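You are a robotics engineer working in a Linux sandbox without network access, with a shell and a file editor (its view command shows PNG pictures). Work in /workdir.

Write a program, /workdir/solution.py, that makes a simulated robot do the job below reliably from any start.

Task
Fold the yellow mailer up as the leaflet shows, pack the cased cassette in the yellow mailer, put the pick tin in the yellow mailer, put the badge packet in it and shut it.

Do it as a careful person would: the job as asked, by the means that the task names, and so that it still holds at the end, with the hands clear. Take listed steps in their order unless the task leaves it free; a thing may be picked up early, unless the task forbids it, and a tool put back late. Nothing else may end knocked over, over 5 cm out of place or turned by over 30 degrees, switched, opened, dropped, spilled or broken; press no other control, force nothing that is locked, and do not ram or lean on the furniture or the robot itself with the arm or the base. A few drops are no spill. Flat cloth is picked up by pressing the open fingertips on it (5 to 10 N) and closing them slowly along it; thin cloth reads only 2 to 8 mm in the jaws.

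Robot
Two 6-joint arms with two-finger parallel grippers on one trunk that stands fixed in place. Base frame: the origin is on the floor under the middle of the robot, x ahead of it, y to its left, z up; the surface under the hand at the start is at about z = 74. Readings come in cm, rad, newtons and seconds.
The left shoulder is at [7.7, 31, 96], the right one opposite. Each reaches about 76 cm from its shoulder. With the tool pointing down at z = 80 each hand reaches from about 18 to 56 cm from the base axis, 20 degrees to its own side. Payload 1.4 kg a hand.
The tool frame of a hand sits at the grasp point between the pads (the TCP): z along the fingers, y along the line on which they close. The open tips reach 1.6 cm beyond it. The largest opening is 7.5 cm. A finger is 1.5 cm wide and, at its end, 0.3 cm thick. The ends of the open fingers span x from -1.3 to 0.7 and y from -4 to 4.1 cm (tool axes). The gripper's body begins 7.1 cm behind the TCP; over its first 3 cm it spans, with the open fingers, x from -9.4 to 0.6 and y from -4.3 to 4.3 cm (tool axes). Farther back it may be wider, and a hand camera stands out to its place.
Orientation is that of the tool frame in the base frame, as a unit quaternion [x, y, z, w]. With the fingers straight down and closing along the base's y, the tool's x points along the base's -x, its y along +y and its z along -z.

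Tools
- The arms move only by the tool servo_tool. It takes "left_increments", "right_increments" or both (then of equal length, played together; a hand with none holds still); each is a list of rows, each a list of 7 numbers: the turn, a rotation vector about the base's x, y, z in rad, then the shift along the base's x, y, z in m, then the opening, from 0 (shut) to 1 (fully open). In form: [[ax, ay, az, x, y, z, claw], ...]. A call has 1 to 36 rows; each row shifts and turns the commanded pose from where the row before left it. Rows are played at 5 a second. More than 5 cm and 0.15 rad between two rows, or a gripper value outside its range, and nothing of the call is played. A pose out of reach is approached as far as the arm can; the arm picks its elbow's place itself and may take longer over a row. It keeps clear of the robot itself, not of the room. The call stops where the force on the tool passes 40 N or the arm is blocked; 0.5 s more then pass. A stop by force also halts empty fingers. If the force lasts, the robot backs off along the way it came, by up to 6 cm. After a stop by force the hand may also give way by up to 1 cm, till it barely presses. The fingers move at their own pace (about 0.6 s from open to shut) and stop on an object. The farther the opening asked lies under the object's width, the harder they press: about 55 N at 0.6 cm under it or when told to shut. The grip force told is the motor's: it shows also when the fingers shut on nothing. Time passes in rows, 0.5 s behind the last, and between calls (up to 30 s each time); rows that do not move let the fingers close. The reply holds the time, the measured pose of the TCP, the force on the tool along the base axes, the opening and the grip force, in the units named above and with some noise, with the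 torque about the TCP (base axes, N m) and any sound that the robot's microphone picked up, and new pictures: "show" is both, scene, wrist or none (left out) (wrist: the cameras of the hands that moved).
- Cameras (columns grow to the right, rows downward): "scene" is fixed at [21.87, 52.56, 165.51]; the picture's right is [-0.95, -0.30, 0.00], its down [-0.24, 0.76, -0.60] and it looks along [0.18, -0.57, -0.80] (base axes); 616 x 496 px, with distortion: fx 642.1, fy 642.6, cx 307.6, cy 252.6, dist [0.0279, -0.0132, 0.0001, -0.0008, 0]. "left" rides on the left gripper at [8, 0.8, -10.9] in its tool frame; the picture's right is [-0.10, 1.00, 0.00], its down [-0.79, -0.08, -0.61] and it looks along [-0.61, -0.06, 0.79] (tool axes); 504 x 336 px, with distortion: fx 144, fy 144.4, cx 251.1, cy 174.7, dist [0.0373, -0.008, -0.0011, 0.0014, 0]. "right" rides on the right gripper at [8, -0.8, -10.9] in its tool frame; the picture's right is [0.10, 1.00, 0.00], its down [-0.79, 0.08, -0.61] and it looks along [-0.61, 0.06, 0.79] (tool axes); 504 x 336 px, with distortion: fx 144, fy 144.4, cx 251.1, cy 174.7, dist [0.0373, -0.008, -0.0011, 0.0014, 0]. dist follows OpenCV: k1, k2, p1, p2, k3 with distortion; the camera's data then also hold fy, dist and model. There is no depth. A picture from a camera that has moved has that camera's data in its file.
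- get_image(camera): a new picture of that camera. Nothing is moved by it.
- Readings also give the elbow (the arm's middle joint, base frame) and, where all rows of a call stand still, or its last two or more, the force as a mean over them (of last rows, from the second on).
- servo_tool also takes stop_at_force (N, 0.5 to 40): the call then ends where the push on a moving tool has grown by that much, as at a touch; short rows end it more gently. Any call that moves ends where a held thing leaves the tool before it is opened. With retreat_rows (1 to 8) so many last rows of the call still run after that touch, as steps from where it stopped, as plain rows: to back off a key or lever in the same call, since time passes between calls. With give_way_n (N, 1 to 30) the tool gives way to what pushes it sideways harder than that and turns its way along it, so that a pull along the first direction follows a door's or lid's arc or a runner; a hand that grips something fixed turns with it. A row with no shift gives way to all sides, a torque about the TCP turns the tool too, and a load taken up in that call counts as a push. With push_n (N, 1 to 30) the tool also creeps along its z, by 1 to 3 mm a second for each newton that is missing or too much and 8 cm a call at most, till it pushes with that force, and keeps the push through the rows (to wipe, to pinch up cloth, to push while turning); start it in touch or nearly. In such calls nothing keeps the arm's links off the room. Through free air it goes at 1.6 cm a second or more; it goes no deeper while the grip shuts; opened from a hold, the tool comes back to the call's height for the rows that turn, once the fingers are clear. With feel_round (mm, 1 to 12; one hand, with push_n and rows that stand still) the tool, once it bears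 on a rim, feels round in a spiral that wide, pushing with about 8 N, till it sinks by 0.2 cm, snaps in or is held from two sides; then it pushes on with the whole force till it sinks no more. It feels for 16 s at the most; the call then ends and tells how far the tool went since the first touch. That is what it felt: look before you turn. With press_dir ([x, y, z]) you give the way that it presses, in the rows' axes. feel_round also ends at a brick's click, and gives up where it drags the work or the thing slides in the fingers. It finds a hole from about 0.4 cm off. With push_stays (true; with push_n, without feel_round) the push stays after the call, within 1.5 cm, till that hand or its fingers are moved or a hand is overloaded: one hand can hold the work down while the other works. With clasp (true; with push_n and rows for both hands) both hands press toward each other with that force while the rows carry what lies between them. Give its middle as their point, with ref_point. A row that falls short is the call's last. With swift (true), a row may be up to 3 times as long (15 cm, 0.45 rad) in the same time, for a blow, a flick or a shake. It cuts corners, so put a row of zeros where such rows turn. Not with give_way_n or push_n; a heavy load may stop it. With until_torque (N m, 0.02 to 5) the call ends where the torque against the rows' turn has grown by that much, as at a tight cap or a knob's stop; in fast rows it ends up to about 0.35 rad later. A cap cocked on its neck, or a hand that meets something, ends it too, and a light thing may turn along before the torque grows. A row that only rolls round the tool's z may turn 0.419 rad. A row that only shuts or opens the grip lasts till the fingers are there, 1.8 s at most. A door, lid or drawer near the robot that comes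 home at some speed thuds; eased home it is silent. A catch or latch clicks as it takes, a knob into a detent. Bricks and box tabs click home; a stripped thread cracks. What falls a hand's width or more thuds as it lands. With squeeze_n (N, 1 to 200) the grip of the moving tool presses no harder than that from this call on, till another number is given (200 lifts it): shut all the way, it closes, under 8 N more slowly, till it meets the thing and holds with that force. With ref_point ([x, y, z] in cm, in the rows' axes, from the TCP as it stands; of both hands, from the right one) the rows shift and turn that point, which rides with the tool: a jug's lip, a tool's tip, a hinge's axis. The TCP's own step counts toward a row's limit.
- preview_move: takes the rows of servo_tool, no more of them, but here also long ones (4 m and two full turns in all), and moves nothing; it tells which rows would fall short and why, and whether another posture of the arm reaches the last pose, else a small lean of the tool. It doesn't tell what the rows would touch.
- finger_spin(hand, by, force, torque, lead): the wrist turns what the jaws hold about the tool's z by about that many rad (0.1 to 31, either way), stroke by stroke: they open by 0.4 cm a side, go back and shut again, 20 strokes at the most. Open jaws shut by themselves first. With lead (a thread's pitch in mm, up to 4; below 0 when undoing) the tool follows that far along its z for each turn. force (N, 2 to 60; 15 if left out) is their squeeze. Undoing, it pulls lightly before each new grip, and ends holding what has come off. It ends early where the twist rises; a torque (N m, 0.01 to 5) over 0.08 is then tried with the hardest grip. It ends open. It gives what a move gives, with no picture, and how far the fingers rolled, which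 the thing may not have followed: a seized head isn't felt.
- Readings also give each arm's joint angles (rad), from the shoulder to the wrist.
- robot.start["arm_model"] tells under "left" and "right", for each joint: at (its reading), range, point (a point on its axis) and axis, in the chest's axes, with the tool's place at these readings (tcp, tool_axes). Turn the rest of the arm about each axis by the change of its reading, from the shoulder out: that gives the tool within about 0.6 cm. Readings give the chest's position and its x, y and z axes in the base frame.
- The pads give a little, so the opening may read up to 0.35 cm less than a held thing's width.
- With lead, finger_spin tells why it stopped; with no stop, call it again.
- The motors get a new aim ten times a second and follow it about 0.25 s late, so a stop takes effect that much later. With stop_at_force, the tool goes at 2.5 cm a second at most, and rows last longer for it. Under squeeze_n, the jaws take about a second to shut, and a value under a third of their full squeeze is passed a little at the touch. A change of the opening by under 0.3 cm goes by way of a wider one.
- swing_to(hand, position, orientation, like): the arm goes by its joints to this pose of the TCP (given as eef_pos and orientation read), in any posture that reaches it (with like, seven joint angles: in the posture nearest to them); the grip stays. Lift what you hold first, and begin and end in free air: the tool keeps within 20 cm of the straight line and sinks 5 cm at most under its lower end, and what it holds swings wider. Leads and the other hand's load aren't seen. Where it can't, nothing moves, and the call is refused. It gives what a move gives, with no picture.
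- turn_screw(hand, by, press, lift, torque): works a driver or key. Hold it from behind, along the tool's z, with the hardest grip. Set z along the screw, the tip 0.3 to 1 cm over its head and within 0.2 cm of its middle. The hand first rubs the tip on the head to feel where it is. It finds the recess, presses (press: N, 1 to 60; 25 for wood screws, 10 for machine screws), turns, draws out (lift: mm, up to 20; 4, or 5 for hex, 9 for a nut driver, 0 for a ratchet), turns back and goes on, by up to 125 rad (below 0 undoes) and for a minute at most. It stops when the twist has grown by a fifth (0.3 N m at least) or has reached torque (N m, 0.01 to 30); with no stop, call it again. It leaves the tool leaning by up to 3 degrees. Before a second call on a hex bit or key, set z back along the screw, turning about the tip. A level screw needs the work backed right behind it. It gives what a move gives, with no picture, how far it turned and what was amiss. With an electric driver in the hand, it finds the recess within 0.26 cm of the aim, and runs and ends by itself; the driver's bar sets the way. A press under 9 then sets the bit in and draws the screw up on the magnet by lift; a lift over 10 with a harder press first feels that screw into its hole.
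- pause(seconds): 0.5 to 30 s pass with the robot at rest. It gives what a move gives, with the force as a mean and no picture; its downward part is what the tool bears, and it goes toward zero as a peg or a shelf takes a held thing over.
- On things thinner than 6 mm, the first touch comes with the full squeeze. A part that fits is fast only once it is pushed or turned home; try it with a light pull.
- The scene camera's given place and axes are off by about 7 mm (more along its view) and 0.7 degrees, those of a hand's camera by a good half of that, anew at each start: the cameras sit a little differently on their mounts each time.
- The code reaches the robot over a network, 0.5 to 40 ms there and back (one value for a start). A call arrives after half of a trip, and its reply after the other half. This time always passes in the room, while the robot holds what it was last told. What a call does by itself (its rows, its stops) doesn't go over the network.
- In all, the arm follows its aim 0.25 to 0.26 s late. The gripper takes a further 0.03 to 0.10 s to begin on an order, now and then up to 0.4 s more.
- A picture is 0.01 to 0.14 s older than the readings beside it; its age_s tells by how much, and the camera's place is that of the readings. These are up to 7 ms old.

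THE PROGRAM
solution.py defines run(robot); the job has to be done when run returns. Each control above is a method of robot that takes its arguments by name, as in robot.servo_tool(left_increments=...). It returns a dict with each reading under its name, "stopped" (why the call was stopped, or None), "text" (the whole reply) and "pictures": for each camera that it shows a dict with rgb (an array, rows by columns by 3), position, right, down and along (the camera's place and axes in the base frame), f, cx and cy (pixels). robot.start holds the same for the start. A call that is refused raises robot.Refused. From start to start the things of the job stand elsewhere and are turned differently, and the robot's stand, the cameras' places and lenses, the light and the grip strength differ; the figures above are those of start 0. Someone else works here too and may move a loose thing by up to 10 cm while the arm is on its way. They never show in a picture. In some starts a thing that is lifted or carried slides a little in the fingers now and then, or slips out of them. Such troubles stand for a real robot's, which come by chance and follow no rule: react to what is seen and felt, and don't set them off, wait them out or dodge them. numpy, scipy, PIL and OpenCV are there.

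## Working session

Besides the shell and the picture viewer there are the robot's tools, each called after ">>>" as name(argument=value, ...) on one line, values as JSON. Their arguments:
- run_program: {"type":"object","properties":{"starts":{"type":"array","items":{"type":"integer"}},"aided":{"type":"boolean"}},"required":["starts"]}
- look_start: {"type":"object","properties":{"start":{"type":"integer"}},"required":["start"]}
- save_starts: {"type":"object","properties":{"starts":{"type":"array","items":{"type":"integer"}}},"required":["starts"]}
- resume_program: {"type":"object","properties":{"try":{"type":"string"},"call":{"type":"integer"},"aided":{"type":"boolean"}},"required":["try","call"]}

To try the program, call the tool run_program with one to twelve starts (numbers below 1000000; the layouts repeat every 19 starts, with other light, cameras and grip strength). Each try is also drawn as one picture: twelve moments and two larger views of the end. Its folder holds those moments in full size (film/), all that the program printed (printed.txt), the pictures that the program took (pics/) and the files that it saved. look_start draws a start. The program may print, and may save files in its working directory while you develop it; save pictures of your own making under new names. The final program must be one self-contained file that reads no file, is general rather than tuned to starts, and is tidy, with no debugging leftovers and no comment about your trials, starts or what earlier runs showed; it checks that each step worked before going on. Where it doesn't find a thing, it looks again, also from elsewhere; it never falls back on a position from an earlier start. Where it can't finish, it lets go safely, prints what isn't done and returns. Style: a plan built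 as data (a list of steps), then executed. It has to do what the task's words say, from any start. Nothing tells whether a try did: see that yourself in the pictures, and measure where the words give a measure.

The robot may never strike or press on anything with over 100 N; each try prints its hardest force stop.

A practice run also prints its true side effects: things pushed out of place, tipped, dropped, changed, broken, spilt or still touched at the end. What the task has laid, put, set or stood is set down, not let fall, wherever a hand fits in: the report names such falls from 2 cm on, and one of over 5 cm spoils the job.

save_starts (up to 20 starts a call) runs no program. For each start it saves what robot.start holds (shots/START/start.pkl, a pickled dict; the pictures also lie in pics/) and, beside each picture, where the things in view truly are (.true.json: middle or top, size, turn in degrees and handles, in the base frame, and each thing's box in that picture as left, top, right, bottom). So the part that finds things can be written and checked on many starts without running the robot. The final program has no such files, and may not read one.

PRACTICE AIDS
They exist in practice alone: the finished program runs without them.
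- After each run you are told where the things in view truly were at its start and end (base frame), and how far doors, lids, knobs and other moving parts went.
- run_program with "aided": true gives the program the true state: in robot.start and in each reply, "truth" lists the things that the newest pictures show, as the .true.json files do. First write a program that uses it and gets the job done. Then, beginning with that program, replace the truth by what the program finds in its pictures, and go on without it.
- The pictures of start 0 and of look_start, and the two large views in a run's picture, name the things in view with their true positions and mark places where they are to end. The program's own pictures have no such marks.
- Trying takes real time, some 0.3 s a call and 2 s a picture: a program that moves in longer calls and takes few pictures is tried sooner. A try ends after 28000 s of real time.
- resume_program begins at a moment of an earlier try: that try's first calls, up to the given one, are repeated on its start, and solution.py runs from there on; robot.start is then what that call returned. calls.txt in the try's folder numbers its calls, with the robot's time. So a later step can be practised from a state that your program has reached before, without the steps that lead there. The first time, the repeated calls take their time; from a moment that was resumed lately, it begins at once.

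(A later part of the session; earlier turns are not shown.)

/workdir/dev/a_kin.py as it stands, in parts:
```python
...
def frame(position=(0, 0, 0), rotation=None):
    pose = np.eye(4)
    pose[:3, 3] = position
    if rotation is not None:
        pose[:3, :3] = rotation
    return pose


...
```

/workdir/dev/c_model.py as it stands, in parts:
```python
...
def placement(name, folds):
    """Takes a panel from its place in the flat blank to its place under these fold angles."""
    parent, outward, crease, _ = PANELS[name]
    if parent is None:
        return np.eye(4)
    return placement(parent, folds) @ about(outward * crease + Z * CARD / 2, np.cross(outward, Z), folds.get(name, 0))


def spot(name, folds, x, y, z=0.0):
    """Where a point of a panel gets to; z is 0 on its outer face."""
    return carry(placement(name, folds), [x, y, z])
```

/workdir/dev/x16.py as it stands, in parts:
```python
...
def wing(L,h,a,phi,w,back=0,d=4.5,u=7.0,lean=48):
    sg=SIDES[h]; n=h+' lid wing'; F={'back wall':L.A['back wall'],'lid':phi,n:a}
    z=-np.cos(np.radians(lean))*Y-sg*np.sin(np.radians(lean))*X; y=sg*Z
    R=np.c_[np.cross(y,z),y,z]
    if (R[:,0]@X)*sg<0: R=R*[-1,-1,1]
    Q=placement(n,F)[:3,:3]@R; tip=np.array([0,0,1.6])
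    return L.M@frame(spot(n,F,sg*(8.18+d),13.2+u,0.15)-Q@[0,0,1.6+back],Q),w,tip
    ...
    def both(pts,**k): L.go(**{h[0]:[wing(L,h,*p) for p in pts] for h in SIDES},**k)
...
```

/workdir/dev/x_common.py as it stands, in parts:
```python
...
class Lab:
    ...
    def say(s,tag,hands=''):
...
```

```bash
cd /workdir && cat mk.sh && wc -l dev/*.py && cat dev/a_kin.py dev/b_move.py dev/c_model.py
```

```text
#!/bin/bash
# mk.sh FILE [RUN STEP]: builds solution.py; with RUN and STEP it goes on after that step
cd /workdir
python3 - "$@" > dev/x_state.py <<'P'
import sys,pickle,glob
if len(sys.argv)>2:
    f=glob.glob(f'runs/{sys.argv[2]}*/log.pkl')[0]; s=pickle.load(open(f,'rb'))[sys.argv[3]]; print('STATE=',repr(s)); print(f.split('/')[1],'call',s['call'],file=sys.stderr)
else: print('STATE=None')
P
cat dev/a_kin.py dev/b_move.py dev/c_model.py dev/x_state.py dev/x_common.py dev/x_cal.py $1 > solution.py; python3 -m py_compile solution.py
  165 dev/a_kin.py
   72 dev/b_move.py
   51 dev/c_model.py
   30 dev/x0.py
   21 dev/x1.py
   47 dev/x10.py
   74 dev/x11.py
   25 dev/x12.py
  109 dev/x13.py
  107 dev/x14.py
  112 dev/x15.py
  204 dev/x16.py
   22 dev/x2.py
   21 dev/x3.py
   23 dev/x4.py
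   47 dev/x5.py
   38 dev/x6.py
   26 dev/x7.py
   20 dev/x8.py
   40 dev/x9.py
    1 dev/x_cal.py
  103 dev/x_common.py
    1 dev/x_state.py
 1359 total
import cv2
import numpy as np
from scipy.spatial.transform import Rotation

# Lengths are in cm. Angles are in degrees, except for joint angles and rotation vectors.
TABLE = 74.0
JAWS = 7.5
SIDES = {"right": 1, "left": -1}
X, Y, Z = np.eye(3)


# ---------------------------------------------------------------- geometry

def unit(v):
    v = np.asarray(v, float)
    return v / np.linalg.norm(v)


def spin(vector):
    return cv2.Rodrigues(np.asarray(vector, float))[0]


def spin_vector(matrix):
    return Rotation.from_matrix(matrix).as_rotvec()


def turn(axis, degrees):
    return spin(np.asarray(axis, float) * np.radians(degrees))


def frame(position=(0, 0, 0), rotation=None):
    pose = np.eye(4)
    pose[:3, 3] = position
    if rotation is not None:
        pose[:3, :3] = rotation
    return pose


def about(point, axis, degrees):
    rotation = turn(axis, degrees)
    return frame(point - rotation @ point, rotation)


def nudge(six):
    return frame(six[:3], spin(six[3:]))


def invert(pose):
    return frame(-pose[:3, :3].T @ pose[:3, 3], pose[:3, :3].T)


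def carry(pose, points):
    return np.asarray(points, float) @ pose[:3, :3].T + pose[:3, 3]


def blend(a, b, share):
    twist = spin_vector(b[:3, :3] @ a[:3, :3].T)
    return frame(a[:3, 3] + share * (b[:3, 3] - a[:3, 3]), spin(share * twist) @ a[:3, :3])


def gap(a, b):
    """Shift and rotation vector that lead from pose a to pose b."""
    return np.r_[b[:3, 3] - a[:3, 3], spin_vector(b[:3, :3] @ a[:3, :3].T)]


def lever(arm):
    """Maps a small shift and turn at one point to the shift and turn at another, this far from it."""
    matrix = np.eye(6)
    matrix[:3, 3:] = [[0, arm[2], -arm[1]], [-arm[2], 0, arm[0]], [arm[1], -arm[0], 0]]
    return matrix


def wrap(degrees, period=360):
    return (degrees + period / 2) % period - period / 2


def heading(degrees):
    return np.array([np.cos(np.radians(degrees)), np.sin(np.radians(degrees)), 0.0])


def attitude(yaw, lean=0.0, toward=0.0):
    """Tool axes: fingers down, the hand's back toward yaw, then the fingers leant toward a heading."""
    return turn(heading(toward - 90), lean) @ turn(Z, yaw) @ np.diag([-1.0, 1.0, -1.0])


# ---------------------------------------------------------------- arm model

class Kinematics:
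    """An arm's chain, with small unknown errors at every link and at the camera's mount."""

    JOINTS = [0, 1, 3, 4, 5, 6]
    WRIST = np.array([-4.4, 0.0, -16.7])
    SPREAD = np.r_[[0.6] * 3, np.radians([0.65] * 3),                       # the arm's foot
                   [0.14] * 18,                                             # link lengths
                   np.radians([0.45, 0.45, 0.45, 2.0, 2.0, 2.0]),           # joint zeros
                   [0.3] * 3, np.radians([0.35] * 3)]                       # camera mount

    def __init__(self, model, chest):
        self.zero = np.array(model["at"])[self.JOINTS]
        self.limits = np.array(model["range"])[self.JOINTS]
        self.points = np.array(model["point"])[self.JOINTS] + chest
        self.axes = np.array([unit(model["axis"][j]) for j in self.JOINTS])
        tool = Rotation.from_matrix(np.array(model["tool_axes"]).T).as_matrix()
        self.tool = frame(model["tcp"] + chest, tool)
        self.error = np.zeros(len(self.SPREAD))
        self.sense = np.sign(self.axes[0, 2])

    def links(self, q):
        """Nominal joint points, joint axes, link rotations and the tool's pose."""
        pose, points, axes, rotations = np.eye(4), [], [], []
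        for point, axis, angle in zip(self.points, self.axes, np.degrees(q - self.zero)):
            pose = pose @ about(point, axis, angle)
            points.append(carry(pose, point))
            axes.append(pose[:3, :3] @ axis)
            rotations.append(pose[:3, :3])
        return np.array(points), np.array(axes), rotations, pose @ self.tool

    def nominal(self, q):
        return self.links(q)[3]

    def sensitivity(self, q):
        """The nominal tool pose, and how each error parameter shifts and turns it."""
        points, axes, rotations, tool = self.links(q)
        tcp = tool[:3, 3]
        slope = np.zeros((6, len(self.SPREAD)))
        slope[:, :6] = lever(tcp - points[0])
        slope[:3, 6:24] = np.hstack(rotations)
        slope[:, 24:30] = np.r_[np.cross(axes, tcp - points).T, axes.T]
        return tool, slope

    def actual(self, pose):
        """Where the tool truly is when it reads this pose."""
        offset = self.sensitivity(self.solve(pose)[0])[1] @ self.error
        return frame(pose[:3, 3] + offset[:3], spin(offset[3:]) @ pose[:3, :3])

    def solve(self, pose):
        """Joint angles for a nominal pose, and the room left to the nearest joint limit (rad)."""
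        wrist = carry(pose, self.WRIST) - self.points[0]
        azimuth = np.arctan2(wrist[1], wrist[0])
        local = spin(-azimuth * Z) @ pose[:3, :3]
        pitch = np.arctan2(-local[2, 2], local[0, 2])
        sway = np.arcsin(np.clip(local[1, 2], -1, 1))
        bent = spin(pitch * Y) @ spin(sway * Z) @ spin(np.pi / 2 * Y)
        twist = bent.T @ local
        roll = np.arctan2(twist[1, 0], twist[0, 0])
        out = np.hypot(*wrist[:2]) - 2.0 - 7.3 * np.cos(pitch)
        up = wrist[2] + self.points[0, 2] - self.points[1, 2] + 7.3 * np.sin(pitch)
        upper, fore, crook = 26.4, 25.22, 0.2402
        cosine = (out ** 2 + up ** 2 - upper ** 2 - fore ** 2) / (2 * upper * fore)
        bend = np.arccos(np.clip(cosine, -1, 1))
        shoulder = np.arctan2(out, up) - np.arctan2(fore * np.sin(bend), upper + fore * np.cos(bend))
        elbow = bend + crook
        q = np.array([self.sense * azimuth, shoulder, elbow, pitch - shoulder - elbow + np.pi / 2,
                      np.pi / 2 - self.sense * sway, self.sense * roll])
        room = min((q - self.limits[:, 0]).min(), (self.limits[:, 1] - q).min(), 2 * (0.96 - cosine))
        return q, room

    def command_for(self, pose):
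        """The pose to command so that the tool truly gets to this one."""
        command = pose
        for _ in range(2):
            offset = self.sensitivity(self.solve(command)[0])[1] @ self.error
            command = frame(pose[:3, 3] - offset[:3], spin(-offset[3:]) @ pose[:3, :3])
        return command


# ---------------------------------------------------------------- moving

class Trouble(Exception):
    """A step did not work out."""


class Hands:
    """Both arms: their commanded poses, their readings, and moves given as true poses."""

    def __init__(self, robot):
        self.robot = robot
        self.reading = robot.start
        chest = np.array(robot.start["chest position"])
        self.arm = {side: Kinematics(robot.start["arm_model"][side], chest) for side in SIDES}
        self.command = {side: self.read_pose(side) for side in SIDES}
        self.aim = dict(self.command)
        self.opening = {side: JAWS for side in SIDES}

    def read_pose(self, side):
        rotation = Rotation.from_quat(self.reading[side + "_orientation"]).as_matrix()
        return frame(self.reading[side + "_eef_pos"], rotation)

    def pose(self, side):
        return self.arm[side].actual(self.read_pose(side))

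    def force(self, side):
        return np.array(self.reading[side + "_force"])

    def width(self, side):
        return self.reading[side + "_gripper_width"]

    def play(self, rows, **options):
        """Sends each hand's rows of (command pose, opening); returns why the arms stopped early, or None."""
        for first in range(0, len(next(iter(rows.values()))), 36):
            increments = {}
            for side in rows:
                increments[side + "_increments"] = []
                for pose, opening in rows[side][first:first + 36]:
                    step = gap(self.command[side], pose)
                    increments[side + "_increments"].append(
                        [*map(float, np.r_[step[3:], step[:3] / 100, np.clip(opening / JAWS, 0, 1)])])
                    self.command[side], self.opening[side] = pose, opening
            self.reading = self.robot.servo_tool(**increments, **options)
            short = [line for line in self.reading["text"].splitlines() if "out of reach" in line]
            if self.reading["stopped"] or short:
                for side in rows:
                    self.command[side], self.aim[side] = self.read_pose(side), self.pose(side)
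                if short:
                    raise Trouble(short[0])
                return self.reading["stopped"]
        return None

    def move(self, paths, step=4.0, rest=0, **options):
        """Moves hands together along straight legs through their lists of (true pose, opening)."""
        rows = {side: [] for side in paths}
        for leg in range(max(len(path) for path in paths.values())):
            goals = {side: path[min(leg, len(path) - 1)] for side, path in paths.items()}
            spans = [gap(self.aim[side], goals[side][0]) for side in paths]
            count = max(max(np.linalg.norm(s[:3]) / step, np.linalg.norm(s[3:]) / 0.13) for s in spans)
            count = max(1, int(np.ceil(count - 0.05)))
            for side, (goal, opening) in goals.items():
                start, before = rows[side][-1] if rows[side] else (self.command[side], self.opening[side])
                end = self.arm[side].command_for(goal)
                rows[side] += [(blend(start, end, share), before + share * (opening - before))
                               for share in np.arange(1, count + 1) / count]
                self.aim[side] = goal
        for side in rows:
            for pose, _ in rows[side]:
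                if self.arm[side].solve(pose)[1] < 0:
                    raise Trouble(f"the {side} hand cannot reach {pose[:3, 3].round()} {self.arm[side].solve(pose)}")
        return self.play({side: rows[side] + rows[side][-1:] * rest for side in rows}, **options)

# ---------------------------------------------------------------- the mailer
# Its frame has the origin under the middle of the base, x to the right and y toward the lid.

CARD = 0.3


def mirrored(half):
    return half + [(-x, y) for x, y in half[::-1]]


def cut_pattern():
    """Each panel's parent, the way it sticks out, its crease's distance that way, and its flat outline."""
    panels = {
        "base": (None, None, 0, mirrored([(9.32, -5.9), (9.32, 5.9)])),
        "front wall": ("base", -Y, 5.9, mirrored([(0.2, -12.1), (0.8, -12.4), (1.1, -13.15), (9, -13.15), (9, -5.9)])),
        "back wall": ("base", Y, 5.9, mirrored([(9, 5.9), (9, 13.2)])),
        "lid": ("back wall", Y, 13.2, mirrored([(8.3, 13.2), (8.3, 24.75)])),
        "tuck": ("lid", Y, 24.75, mirrored([(7.85, 24.75), (7.8, 29.5), (7.5, 30.5), (6.8, 31.2), (5.8, 31.55)])),
    }
    ear = [(9, 6.2), (14, 6.2), (14.35, 6.6), (14.35, 11.4), (11.9, 12.8), (9, 13)]
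    inner = [(17.32, -5.6), (24.25, -5.35), (24.25, -4.1), (24.55, -4.1), (24.55, -2.1), (24.25, -2.1)]
    wing = [(8.18, 13.45), (9.5, 13.7), (10.7, 14.3), (12, 15.3), (13.3, 16.7), (14.6, 18.3), (14.6, 21.75),
            (8.18, 24.1)]
    for side, sign in SIDES.items():
        for name, parent, crease, outline in [
            ("front ear", "front wall", 9, [(x, -y) for x, y in ear[::-1]]),
            ("back ear", "back wall", 9, ear),
            ("outer wall", "base", 9.32, [(9.32, -6), (16.63, -6), (16.63, 6), (9.32, 6)]),
            ("wall top", f"{side} outer wall", 16.63, [(16.63, -5.65), (17.32, -5.65), (17.32, 5.65), (16.63, 5.65)]),
            ("inner wall", f"{side} wall top", 17.32, inner + [(x, -y) for x, y in inner[::-1]]),
            ("lid wing", "lid", 8.18, wing),
        ]:
            panels[f"{side} {name}"] = (parent, sign * X, crease, [(sign * x, y) for x, y in outline[::sign]])
    return panels


PANELS = cut_pattern()


def placement(name, folds):
    """Takes a panel from its place in the flat blank to its place under these fold angles."""
    parent, outward, crease, _ = PANELS[name]
    if parent is None:
        return np.eye(4)
    return placement(parent, folds) @ about(outward * crease + Z * CARD / 2, np.cross(outward, Z), folds.get(name, 0))


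def spot(name, folds, x, y, z=0.0):
    """Where a point of a panel gets to; z is 0 on its outer face."""
    return carry(placement(name, folds), [x, y, z])
```

```bash
cd /workdir && cat dev/x_common.py dev/x16.py
```

```text
import pickle, time
np.set_printoptions(precision=2,suppress=True,linewidth=200)
def thing(r,name):
    for t in r.get('truth',[]):
        if t['name']==name: return t
def angles(r):
    return {t['name'][14:]:t['now'] for t in r.get('truth',[]) if 'now' in t and t['name'].startswith('yellow')}
def mailer_true(r):
    m=thing(r,'yellow mailer')
    return m and frame([m['centre'][0],m['centre'][1],TABLE],turn(Z,m['yaw']))
HAND=np.array([[x,y,z] for x in(-9.4,0.6) for y in(-4.3,4.3) for z in(-7.1,-10)]+[[x,y,z] for x in(6.7,9.3) for y in(-2,2) for z in(-9.6,-12.2)]+[[x,y,-20] for x in(-7.4,-1.4) for y in(-3,3)])
class Lab:
    def __init__(s,robot,start):
        if STATE: robot.start['arm_model']=STATE['arm']
        s.H=Hands(robot); s.M=mailer_true(robot.start); s.robot=robot; s.A={}; s.shown={}; s.calls=0
        for h in SIDES:
            s.H.arm[h].error=np.array(CAL[start,h]); s.H.aim[h]=s.H.pose(h)
            s.H.opening[h]=min(7.5,max(0.0,s.H.width(h)))
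        old=robot.servo_tool
        if STATE:
            s.calls=STATE['call']; s.A=STATE['A']; s.shown=dict(s.A)
            for h in SIDES:
                s.H.command[h]=np.array(STATE['command'][h]); s.H.opening[h]=STATE['opening'][h]; s.H.aim[h]=s.H.arm[h].actual(s.H.command[h])
        s.log={}; s.start=start
        if STATE: s.M=np.array(STATE['M']); s.log[STATE['step']]=STATE
        def counted(**k):
            s.calls+=1; r=old(**k); s.A.update(angles(r))
            return r
        class R: servo_tool=staticmethod(counted)
        s.H.robot=R; wait=robot.pause
        def pause(**k): s.calls+=1; return wait(**k)
        class W: pass
        s.robot=W(); s.robot.pause=pause; s.robot.start=robot.start
        s.tip={h:np.array([0.05,0,1.6]) for h in SIDES}
    def mark(s,step):
        s.log[step]=dict(step=step,start=s.start,call=s.calls,A=dict(s.A),M=s.M.tolist(),arm=s.robot.start['arm_model'],command={h:s.H.command[h].tolist() for h in SIDES},opening={h:float(s.H.opening[h]) for h in SIDES})
        pickle.dump(s.log,open('log.pkl','wb'))
    def P(s,p,yaw=0,lean=0,toward=0,w=0,tip=(0.05,0,1.6)):
        R=s.M[:3,:3]@attitude(yaw+90,lean,toward+90); return frame(carry(s.M,p)-R@tip,R),w,np.array(tip)
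    def side(s,sg,x,y,z,lean=60,w=3.75,yaw=0):
        return s.P((sg*x,y,z),yaw,lean,sg*90+yaw,w,(0.05,-sg*(w/2+0.3),1.6))
    def go(s,l=None,r=None,**k):
        p={}
        for h,a in (('left',l),('right',r)):
            if a is not None:
                a=a if isinstance(a,list) else [a]
                p[h]=[b[:2] for b in a]
                if len(a[-1])>2: s.tip[h]=a[-1][2]
                for b in a:
                    q=carry(b[0],HAND); d=np.maximum(q[:,0]-16,np.maximum(q[:,2]-86.3,abs(q[:,1])-42)).min()
                    if d<0.5: print('PLATE',h,round(d,1))
                    if q[:,2].min()<74.3: print('TABLE',h,round(q[:,2].min(),1))
        out=s.H.move(p,**k)
        for h in p:
            e=np.linalg.norm(gap(s.H.command[h],s.H.read_pose(h))[:3])
            if e>3.8: print('LAG',h,round(e,1))
        return out
    def grip(s,h,w,**k):
        return s.H.move({h:[(s.H.aim[h],w)]},**k)
    def up(s,h,dz,w=None):
        return frame(s.H.aim[h][:3,3]+[0,0,dz],s.H.aim[h][:3,:3]),s.H.opening[h] if w is None else w
    def at(s,h): return carry(invert(s.M),carry(s.H.pose(h),s.tip[h]))
    def sync(s):
        m=mailer_true(s.H.reading)
        if m is not None: s.M=m
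    def moved(s,T,g,w=None):
        return s.M@T@invert(s.M)@g[0],g[1] if w is None else w,g[2]
    def hold(s,h,x,y,lean=0,toward=0,w=7.5,yaw=0,deep=1.6,first=9):
        while toward==0 and lean<35 and min(s.H.arm[h].solve(s.H.arm[h].command_for(s.P((x,y,z),yaw,lean,toward)[0]))[1] for z in (first,-deep))<0.08: lean+=5
        s.go(**{h[0]:[s.P((x,y,first),yaw,lean,toward,w),s.P((x,y,1),yaw,lean,toward,w)]})
        s.go(**{h[0]:s.P((x,y,0.3-deep),yaw,lean,toward,w)},step=0.7); s.say('hold',h[0])
    def say(s,tag,hands=''):
        H=s.H; r=H.reading; o=f"{tag}[{s.calls}]"
        for h in SIDES:
            if h[0] in hands:
                p=carry(invert(s.M),carry(H.pose(h),s.tip[h])); f=s.M[:3,:3].T@H.force(h)
                o+=f" {h[0]}({p[0]:.1f},{p[1]:.1f},{p[2]:.1f} F{f[0]:.0f},{f[1]:.0f},{f[2]:.0f} w{H.width(h):.1f})"
        m=mailer_true(r); d=gap(np.eye(4),invert(s.M)@m) if m is not None else np.zeros(6); t=thing(r,'yellow mailer')
        ab=lambda n:''.join(w[0] for w in n.split())
        s.A.update(angles(r))
        for k,v in angles(r).items():
            if abs(v-s.shown.get(k,0))>1.5: o+=f" {ab(k)}{v:.0f}"; s.shown[k]=v
        if t and (abs(d).max()>0.15 or abs(d[5])>0.015 or t['tilt']>1): o+=f" M{d[0]:.1f},{d[1]:.1f},{np.degrees(d[5]):.0f},t{t['tilt']}"
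        if r['stopped']: o+=' STOP '+str(r['stopped'])[:60]
        o+=''.join(' '+l for l in r['text'].split('\n') if 'sound' in l or 'hear' in l or 'click' in l)
        print(o)
def which(robot):
    if STATE: return STATE['start']
    c=thing(robot.start,'yellow mailer')['centre']
    return {34:12,36:5,39:2,33:6}[round(c[0])]

def guarded(f):
    def run(robot):
        try: f(robot)
        except Exception as e:
            import traceback; t=traceback.extract_tb(e.__traceback__); print('FAIL',repr(e)[:300],[(a.name,a.lineno) for a in t[1:4]])
    return run

def steps(robot,plan):
    L=Lab(robot,which(robot)); names=[p[0] for p in plan]
    for name,f,*a in plan[names.index(STATE['step'])+1 if STATE else 0:]:
        print('#',name); f(L,*a); L.sync(); L.mark(name)
def back_ear(L,h):
    go=L.go; S=L.say; sg=SIDES[h]; o='left' if sg>0 else 'right'; n=h+' back ear'
    mv=lambda pts,**k: go(**{h[0]:[L.side(sg,p[0],9.5,p[1],p[2] if len(p)>2 else 62) for p in pts]},**k)
    go(**{h[0]:L.side(sg,17,5,12,40),o[0]:L.P((-sg*5,5,12),0,15,0,4)}); L.hold(o,-sg*3.5,9.5,10,w=4,deep=3.4,first=9); mv([(15.8,2)])
    for k in range(5):
        mv([(15.6,-0.4)],step=1); mv([(12.8,-0.3)],step=0.5)
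        if k and L.A.get(n,0)>8: break
        mv([(12,-0.4)]+[(9+3.2*np.cos(a),0.15+4.6*np.sin(a)) for a in np.radians(range(10,61,10))],step=1)
        mv([(15,4.5),(15.8,1.5)],step=1.5); S('off')
    mv([(*spot('right back ear',{'right back ear':a},13,9.5,0)[::2],max(52,62-a/10)) for a in [*range(10,171,16),180,190]],step=1.2)
    mv([(6,4,52),(8,8,52)],step=2); go(**{h[0]:L.side(sg,14,3,14,30),o[0]:L.up(o,11)}); S('free')
    assert L.A[n]>80
def back_ears(L):
    back_ear(L,'left'); L.sync(); back_ear(L,'right')
def pinch_back(L,b,lean=0):
    go=L.go; P=L.P
    G=lambda dz,w:P(spot('right back ear',{'right back ear':L.A['right back ear'],'back wall':b},12.8,10.1,0.15)+[0,0,dz],0,lean,0,w,(0,0,0.9))
    go(r=G(5,3)); go(r=G(0,3),step=1.5); L.grip('right',0); L.say('pinch','r')
    return G(0,0)
def walls(L):
    go=L.go; S=L.say; P=L.P
    go(l=P((-14,-2,14),w=0))
    g=pinch_back(L,0)
    M2=frame((35,-6.5,TABLE),turn(Z,-90)); g=(M2@invert(L.M)@g[0],*g[1:]); L.M=M2; go(r=g,step=1.5); S('moved','r')
    B=lambda a,dy=0:L.moved(frame((0,dy,0))@placement('back wall',{'back wall':a}),g,0)
    go(r=[B(a) for a in range(10,61,10)],step=1.5); S('bw','r')
    go(r=[B(45,1),B(27,3.5)],step=1.5); L.grip('right',3); L.sync(); S('rel','r')
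    b=L.A['back wall']; g=pinch_back(L,b)
def tilt(L):
    go=L.go; S=L.say; P=L.P; g=(L.H.aim['right'],0,np.array([0,0,0.9]))
    B=lambda a,dy=0:L.moved(frame((0,dy,0))@placement('back wall',{'back wall':a}),g,0)
    L.hold('left',-7,-7.6,20,-90,0,-90,2.0,10)
    F=lambda a:L.moved(about(np.array([0,-5.9,0.15]),X,a),g,0)
    go(r=[F(a) for a in range(8,65,8)],step=1.5); S('tip','lr')
    go(r=[F(a) for a in range(56,23,-8)],step=2); go(l=L.P((-12,-7.6,12),-90,20,-90))
    go(r=[F(a) for a in (16,8,0)],step=2); S('down','r')
def front(L):
    go=L.go; S=L.say; P=L.P
    a0=L.A['front wall']; assert a0>10
    def att(a,beta):
        z=heading(90-beta); return placement('front wall',{'front wall':a})[:3,:3]@np.c_[np.cross(Z,z),Z,z]
    def G(a,ah,w,u=5.6,off=0.15,beta=45,back=0,side=0,deep=0):
        R=att(ah,beta); tip=np.array([0.05,side*w/2,1.6]); p=spot('front wall',{'front wall':a},-5,-5.9-u,off)-back*R[:,2]-deep*Z
        return L.M@frame(p-R@tip,R),w,tip
    go(l=[P((-12,-10,13),-45,20,-45,4),G(a0,55,4,6.0,-0.9,back=5,side=-1)],step=3)
    go(l=G(a0,55,4,5.8,-0.9,side=-1),step=1)
    go(l=[G(40,58,2.5,5.5,0,side=-1),G(60,60,0,5.5,deep=0.8)],step=0.7); S('pinch','l')
    M0=L.M; M1=frame((35,-8,TABLE),turn(Z,-90)); path=[]
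    for a in (*range(70,121,10),126): L.M=blend(M0,M1,min(1,(a-60)/50)); path.append(G(a,a,0,5.5,deep=0.2+a/150))
    go(l=path,step=1.5); S('126','l'); L.sync()
    L.hold('right',4.6,3.0,w=3,deep=3.6,first=12)
    go(l=[G(140,120,2.4,6.2,0,side=-1),G(152,108,3.3,6.4,0,40,side=-1),G(166,96,3.8,6.4,0,38,side=-1)],step=1)
    go(l=[G(180,94,3.8,6.6,0,38,side=-1)],step=0.7); S('flat','l')
    L.robot.pause(seconds=30)
    go(l=[G(a,90,3.8,6.2,0,38,side=-1) for a in (165,150,135,120,105,90)]+[G(80,90,3.8,6.2,-0.7,38,side=-1),G(80,90,3.8,6.2,-0.7,38,5,side=-1)],step=1.5); S('off','l')
    go(l=P((-16,-5,13),w=7.5))
def front_ear(L,h):
    go=L.go; S=L.say; P=L.P; sg=SIDES[h]; fw=L.A['front wall']; assert fw>60; n=h+' front ear'; o='left' if sg>0 else 'right'
    L.hold(o,-sg*16.5,0,deep=2.0,first=12); L.sync(); go(**{h[0]:L.up(h,13)})
    R=np.c_[-sg*X,sg*Z,Y]; tip=np.array([0,0,1.6])
    def G(a,w,back=0,ah=None):
        F={'front wall':fw,n:a}; p=spot(n,F,sg*12.9,-10.7,0.15); Q=placement(n,{**F,n:ah or a})[:3,:3]@R
        return L.M@frame(p-Q@tip-back*Q[:,2],Q),w,tip
    mv=lambda p,**k: go(**{h[0]:p},**k); a0=L.A[n]
    mv([G(a0,4,7,28)]); mv([G(a0,4,0,28)],step=1.5); mv([G(28,0)],step=0.7); S('pinch',h[0])
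    mv([G(a,0) for a in (*range(40,161,12),168)],step=1,rest=15); S('ear',h[0])
    mv([G(a,0) for a in range(150,89,-12)],step=1.5); mv([G(90,3)]); mv([G(90,3,8)],step=2); S('out',h[0])
def hold_back(L):
    go=L.go; S=L.say; P=L.P; n='right back ear'; tip=np.array([0,0,0.9])
    L.hold('left',-16.5,-2,25,deep=2.4,first=12); go(r=L.up('right',13)); L.sync()
    for last in (0,1):
        b=L.A['back wall']
        def G(a,w,back=0):
            F={'back wall':a,n:90}; Q=attitude(90,a-b,90); p=spot(n,F,12.3,11.2,0.15)
            return L.M@frame(p-Q@tip-back*Q[:,2],Q),w,tip
        go(r=G(b,3,5)); go(r=G(b,3),step=1.5); L.grip('right',0); S('pinch','r')
        top=min(95,b+62)
        go(r=[G(a,0) for a in np.linspace(b,top,8)[1:]],step=1.5,rest=15,show='both'); S('up','r')
        if last: break
        go(r=[G(a,0) for a in np.linspace(top,40,5)[1:]],step=1.5)
        L.grip('right',3); go(r=G(40,3,5)); L.sync(); S('rel','r')
    go(l=P((-20,-2,8),0,25,0,7.5)); S('free')
def chain(sg,o,t,i,s,off=0):
    h='right' if sg>0 else 'left'
    return spot(h+' inner wall',{h+' outer wall':o,h+' wall top':t,h+' inner wall':i},sg*(17.32+s),0,off)
def curl(L,h):
    go=L.go; S=L.say; P=L.P; sg=SIDES[h]; o='left' if sg>0 else 'right'; y=0.5
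    g=(L.H.aim[o],0,L.tip[o]); roll=lambda a:L.moved(about(np.array([-sg*9.32,0,0]),Y,-sg*a),g,0)
    def U(x,z,lean,w): 
        R=turn(Y,sg*lean)@attitude(90,30,90); tip=np.array([0.05,sg*w/2,1.6]); return L.M@frame([sg*x,y,z]-R@tip,R),w,tip
    mv=lambda p,**k: go(**{h[0]:p},**k)
    if sg<0: g=L.moved(about(np.array([0,5.9,0.15]),X,-4),g,0)
    go(**{o[0]:roll(9),h[0]:U(28,8,50,0)},step=2); S('roll',o[0])
    mv([U(26.5,1.5,55,0),U(21.5,1.5,55,0)],step=1.5)
    C=lambda a,b,s:np.abs(chain(sg,a,b,b,s)[::2])
    go(**{o[0]:roll(0),h[0]:U(*C(25,4,3.2),55,0)},step=1); S('lifted',h[0])
    mv([U(*C(a,a/8,2.8),55,0) for a in (40,55,70,85)],step=1.5); S('85',h[0])
    def V(psi,r,lean,w,ff=0): 
        a=np.radians(psi); return U(9.32-r*np.sin(a)-ff*np.cos(a),7.46+r*np.cos(a)-ff*np.sin(a),lean,w)
    mv([V(10,3.4,55,3),V(20,3.5,52,5.5),V(45,3.8,42,6.2,0.4)],step=1.2); S('45',h[0])
    mv([V(70,4.1,28,6.4,0.5),V(95,4.5,14,6.4,0.5)],step=1); S('95',h[0])
    mv([V(120,5.0,0,5.8,0.4),V(138,5.8,-10,5.6,0.3)],step=1); S('140',h[0])
def seat(L,h):
    go=L.go; S=L.say; sg=SIDES[h]; y=0.5
    def U(x,z,lean,w): 
        R=turn(Y,sg*lean)@attitude(90,30,90); tip=np.array([0.05,sg*w/2,1.6]); return L.M@frame([sg*x,y,z]-R@tip,R),w,tip
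    mv=lambda p,**k: go(**{h[0]:p},**k)
    l=np.radians(15)
    C=lambda w,s=4.9:U(9.5+s*np.sin(l)-w*np.cos(l),7.6-s*np.cos(l)-w*np.sin(l),-15,w)
    mv([C(4.6),C(1.6)],step=0.5); L.grip(h,0,rest=3); S('shut',h[0])
    mv([U(8.9,3,0,0)],step=0.5); S('upright',h[0])
    L.grip(h,0,squeeze_n=5,rest=3); S('light',h[0])
    mv([U(8.9,-1.5,0,0)],step=0.5); S('down',h[0])
    mv([U(8.9,1.5,0,1.2),U(8.9,2.5,0,2)],step=1,squeeze_n=200); S('up',h[0])
def swap(L):
    L.sync(); G=lambda w:L.P((-8.95,2.5,4.2),0,52,0,w)
    L.go(l=G(3),step=1.5); L.grip('left',0); L.say('hold','l')
    L.grip('right',3); g=L.H.aim['right']; L.go(r=[(g@frame((0,0,-8)),3),L.P((22,0,14),0,25,0)]); L.say('swap')
def away(L,h):
    L.grip(h,3); L.go(**{h[0]:[(L.H.aim[h]@frame((0,0,-8)),3),L.P((SIDES[h]*22,-2,16),0,20,0,7.5)]}); L.sync(); L.say('away')
def free(L):
    for h in SIDES: L.grip(h,3)
    L.go(**{h[0]:(L.H.aim[h]@frame((0,0,-9)),3) for h in SIDES}); L.go(l=L.P((-22,-4,16),w=7.5),r=L.P((22,-4,16),w=7.5),show='both'); L.say('free')
def shift(L):
    g=pinch_back(L,L.A['back wall'])
    M2=frame((39.5,-6.5,TABLE),turn(Z,-90)); g=(M2@invert(L.M)@g[0],*g[1:]); L.M=M2; L.go(r=g,step=1.5); L.say('moved','r')
    L.grip('right',3); L.go(r=L.up('right',8)); L.go(r=L.P((16,5,14)))
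def centre(L):
    for h in SIDES:
        sg=SIDES[h]; G=lambda z,w:L.P((sg*8.95,2.5,z),0,45,0,w); mv=lambda p,**k: L.go(**{h[0]:p},**k)
        mv([L.P((sg*8.95,-3,12),0,45,0,3.5),G(3,3.5)],step=2); L.grip(h,1.6); mv(G(-1.5,1.6),step=0.7); L.say('palm',h[0]); mv(G(3.5,3)); L.sync()
        if h=='left':
            mv([G(3.5,3),G(3.5,0)]); L.M=frame((39.5,-4,TABLE),turn(Z,-90)); mv(G(3.5,0),step=1.5); L.say('moved','l')
        L.grip(h,3); mv([L.P((sg*8.95,-3,12),0,45,0,3.5),L.P((sg*20,-2,18),0,20,0,4)]); L.sync()
def item(L,n):
    t=thing(L.H.reading,n)
    if t is None: L.grip('left',L.H.opening['left'],show='both'); t=thing(L.H.reading,n)
    return np.array(t['centre']),t['yaw']
def cassette(L):
    c,yaw=np.array([50.3,-36.3,77.4]),-44; go=L.go; tip=np.array([0,0,1.6])
    def G(z,w): R=attitude(yaw,0,0); return frame(np.r_[c[:2],TABLE+z]-R@tip,R),w,tip
    go(r=[G(14,5)]); go(r=G(4.4,5),step=2); L.grip('right',0,squeeze_n=25,rest=2); L.say('grip','r')
    go(r=G(16,0),step=2)
    def B(y,z,lean,w): R=attitude(180,lean,90); return L.M@frame(np.array([0,y,z])+R@[0,0,-4.4]-R@tip,R),w,tip
    go(r=[L.P((16,-2,17),90,10,0,0),B(1,11,8,0)]); go(r=[B(3,5,7,0),B(3.9,0.3,6,0)],step=1.5); L.say('in','r')
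    print(thing(L.H.reading,'cased cassette'))
    go(r=B(3.9,0.3,6,3)); go(r=[B(3.7,3.5,8,3),B(1,11,10,3)],step=1.5,squeeze_n=200); go(r=L.P((20,-3,18),0,20,0,5),show='both'); L.say('out'); print(thing(L.H.reading,'cased cassette'))
def flat(L,n,c,yaw,x):
    go=L.go; tip=np.array([0,0,1.6])
    def G(z,w): R=attitude(yaw,26,yaw); return frame(np.r_[c,TABLE+z]-R@tip,R),w,tip
    go(l=G(12,7.5)); go(l=G(0.55,7.5),step=2); L.grip('left',0,squeeze_n=25,rest=2); L.say('grip','l')
    go(l=G(12,0),step=2)
    B=lambda y,z,w:L.P((x,y,z),0,26,0,w,tip)
    go(l=[L.P((-18,-2,13),0,26,0,0,tip),B(-1.2,11,0)]); go(l=B(-0.9,0.7,0),step=1.5); L.say('in','l')
    w=L.H.width('left')+0.8; go(l=B(-0.9,0.7,w)); go(l=B(-1.2,11,w),step=2,squeeze_n=200); go(l=L.P((-20,-3,16),0,20,0,5),show='both'); L.say('out'); print(thing(L.H.reading,n),thing(L.H.reading,'cased cassette'))
def crease(L):
    go=L.go; S=L.say
    G=lambda z,w:L.P((-8.95,0.5,z),0,40,0,w)
    go(l=[L.P((-8.95,-3,11),0,40,0,3.2),G(4,3.2)],step=2); L.grip('left',0,rest=2); L.M=frame((42,-4,TABLE),turn(Z,-90)); go(l=G(4,0),step=1.5); S('moved','l'); L.sync()
    def T(phi,th,w,back=0,ah=None,beta=35):
        F={'back wall':L.A['back wall'],'lid':phi,'tuck':th}
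        z=-heading(90-beta); R=np.c_[np.cross(Z,z),Z,z]; tip=np.array([0,0,1.6])
        Q=placement('tuck',{**F,'tuck':th if ah is None else ah})[:3,:3]@R
        return L.M@frame(spot('tuck',F,4,24.75+4.2,0.15)-Q@[0,0,1.6+back],Q),w,tip
    go(r=T(0,0,5,5.5,15)); go(r=T(0,0,5,0,12),step=1.5); go(r=T(3,6,0),rest=2); S('pinch','r')
    go(r=[T(3-a/8.4,a,0) for a in (*range(20,91,14),92)],step=1.5,show='both'); S('94','lr')
    go(r=[T(-(a-48)/6,a,0) for a in (80,65,48)],step=1.5); go(r=[T(0,48,4),T(0,48,4,5)],step=2); S('off')
    L.grip('left',3.2); go(l=[L.P((-8.95,-3,11),0,40,0,3.2),L.P((-20,-3,16),0,30,0,4)],r=[L.up('right',1),L.P((20,-3,22),0,30,0,4)],show='both'); S('free')
def wing(L,h,a,phi,w,back=0,d=4.5,u=7.0,lean=48):
    sg=SIDES[h]; n=h+' lid wing'; F={'back wall':L.A['back wall'],'lid':phi,n:a}
    z=-np.cos(np.radians(lean))*Y-sg*np.sin(np.radians(lean))*X; y=sg*Z
    R=np.c_[np.cross(y,z),y,z]
    if (R[:,0]@X)*sg<0: R=R*[-1,-1,1]
    Q=placement(n,F)[:3,:3]@R; tip=np.array([0,0,1.6])
    return L.M@frame(spot(n,F,sg*(8.18+d),13.2+u,0.15)-Q@[0,0,1.6+back],Q),w,tip
def wings(L):
    def both(pts,**k): L.go(**{h[0]:[wing(L,h,*p) for p in pts] for h in SIDES},**k)
    both([(0,0,4,7)]); both([(0,0,4)],step=1.5); both([(0,0,0)],rest=2); L.say('pinch','lr')
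    both([(a,0,0) for a in (15,30,45,60,75,86,92)],step=1.5,show='both'); L.say('92','lr')
    both([(92,p,0) for p in (8,16)],step=0.7); L.say('16','lr')
    both([(92,p,0) for p in (24,32)],step=0.7,show='both'); L.say('32','lr')
def leave_wing(L,h,phi):
    L.go(**{h[0]:[wing(L,h,90,phi,2.5),wing(L,h,90,phi,2.5,3.5)]},step=1.5)
    L.go(**{h[0]:(L.M@frame((SIDES[h]*10,0,1))@invert(L.M)@L.H.aim[h],2.5)}); L.say('left wing',h[0])
def tuck(L):
    go=L.go; S=L.say
    def T(phi,th,r,lean,w,off=0,x=3.5):
        F={'back wall':L.A['back wall'],'lid':phi,'tuck':th}
        R=attitude(180,lean,90); tip=np.array([0.05,w/2*np.sign(-R[1,1]),1.6])
        return L.M@frame(spot('tuck',F,x,24.75+r,-off)-R@tip,R),w,tip
    leave_wing(L,'right',32)
    go(r=[L.P((20,-3,23),45,20,0,5),T(32,45,4.2,10,7,4)]); go(r=T(32,50,4.2,5,7,0.2),step=1); S('on','r')
    leave_wing(L,'left',32); go(l=L.P((-22,-4,18),0,20,0,4))
    go(r=[T(38,58,4.2,0,7.5),T(43,70,4.2,0,7.3)],step=0.8,show='wrist'); S('70','r')
    go(r=[T(44,90,4.1,0,6.2),T(45,112,4.0,8,4.6)],step=0.8,show='both'); S('112','r')
    go(r=[T(p,112,4.0,p-37,4.6) for p in (52,59,66)],step=0.8,show='both'); S('66','r')
def press(L):
    go=L.go; S=L.say
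    g=L.H.aim['right']; go(r=(g,7.5)); go(r=L.P((3,-3.5,16),90,0,0,0),show='both'); S('over','r')
    go(r=L.P((3,-3.5,6.5),90,0,0,0),step=1); S('pressed','r')
    go(r=L.P((3,-3.5,16),90,0,0,0),step=1,show='both'); S('free','r'); L.robot.pause(seconds=10); go(r=L.P((20,-3.5,18),0,0,0,7),show='both'); S('end')
@guarded
def run(robot):
    steps(robot,[('ears',back_ears),('walls',walls),('tilt',tilt),('shift',shift),('front',front),('rfe',front_ear,'right'),('lfe',front_ear,'left'),('back',hold_back),('lcurl',curl,'left'),('lseat',seat,'left'),('swap',swap),('rcurl',curl,'right'),('laway',away,'left'),('rseat',seat,'right'),('raway',away,'right'),('centre',centre),('cassette',cassette),('tin',flat,'pick tin',(27.3,22.3),62,3.2),('packet',flat,'badge packet',(37.1,27.4),-1,-3.2),('crease',crease),('wings',wings),('tuck',tuck),('press',press)])
```

```bash
cd /workdir && python3 - <<'P'
s=open('dev/x16.py').read()
s=s.replace("def wing(L,h,a,phi,w,back=0,d=4.5,u=7.0,lean=48):","def wing(L,h,a,phi,w,back=0,ah=None,d=4.5,u=7.0,lean=48):")
s=s.replace("    Q=placement(n,F)[:3,:3]@R; tip=np.array([0,0,1.6])\n    return L.M@frame(spot(n,F,sg*(8.18+d)","    Q=placement(n,{**F,n:a if ah is None else ah})[:3,:3]@R; tip=np.array([0,0,1.6])\n    return L.M@frame(spot(n,F,sg*(8.18+d)")
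s=s.replace("both([(0,0,4,7)]); both([(0,0,4)],step=1.5); both([(0,0,0)],rest=2); L.say('pinch','lr')","both([(0,0,5,5,18)]); both([(0,0,5,0,14)],step=1.5); both([(8,0,0)],rest=2); L.say('pinch','lr')")
open('dev/x16.py','w').write(s)
P
./mk.sh dev/x16.py 055 crease; cat last.sh; cat mont.py
```

```text
#!/bin/bash
# the part of the newest printed.txt that the reply cuts off
cd /workdir; d=$(ls -d runs/* | tail -1); echo $d; head -c -1450 $d/printed.txt
import sys,cv2,numpy as np
# usage: mont.py out cols scale files...
out,cols,sc=sys.argv[1],int(sys.argv[2]),float(sys.argv[3]); ims=[]
for f in sys.argv[4:]:
    crop=None
    if ':' in f: f,c=f.split(':'); crop=list(map(int,c.split(',')))
    i=cv2.imread(f)
    if crop: i=i[crop[1]:crop[3],crop[0]:crop[2]]
    i=cv2.resize(i,None,fx=sc,fy=sc,interpolation=cv2.INTER_CUBIC if sc>1 else cv2.INTER_AREA)
    cv2.putText(i,f.split('/')[-1][:-4],(3,14),0,.5,(255,0,0),1); ims.append(i)
h=max(i.shape[0] for i in ims);w=max(i.shape[1] for i in ims)
ims=[np.pad(i,((0,h-i.shape[0]),(0,w-i.shape[1]),(0,0))) for i in ims]
while len(ims)%cols: ims.append(np.zeros_like(ims[0]))
cv2.imwrite(out,np.vstack([np.hstack(ims[k:k+cols]) for k in range(0,len(ims),cols)]))055_start6 call 189
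```

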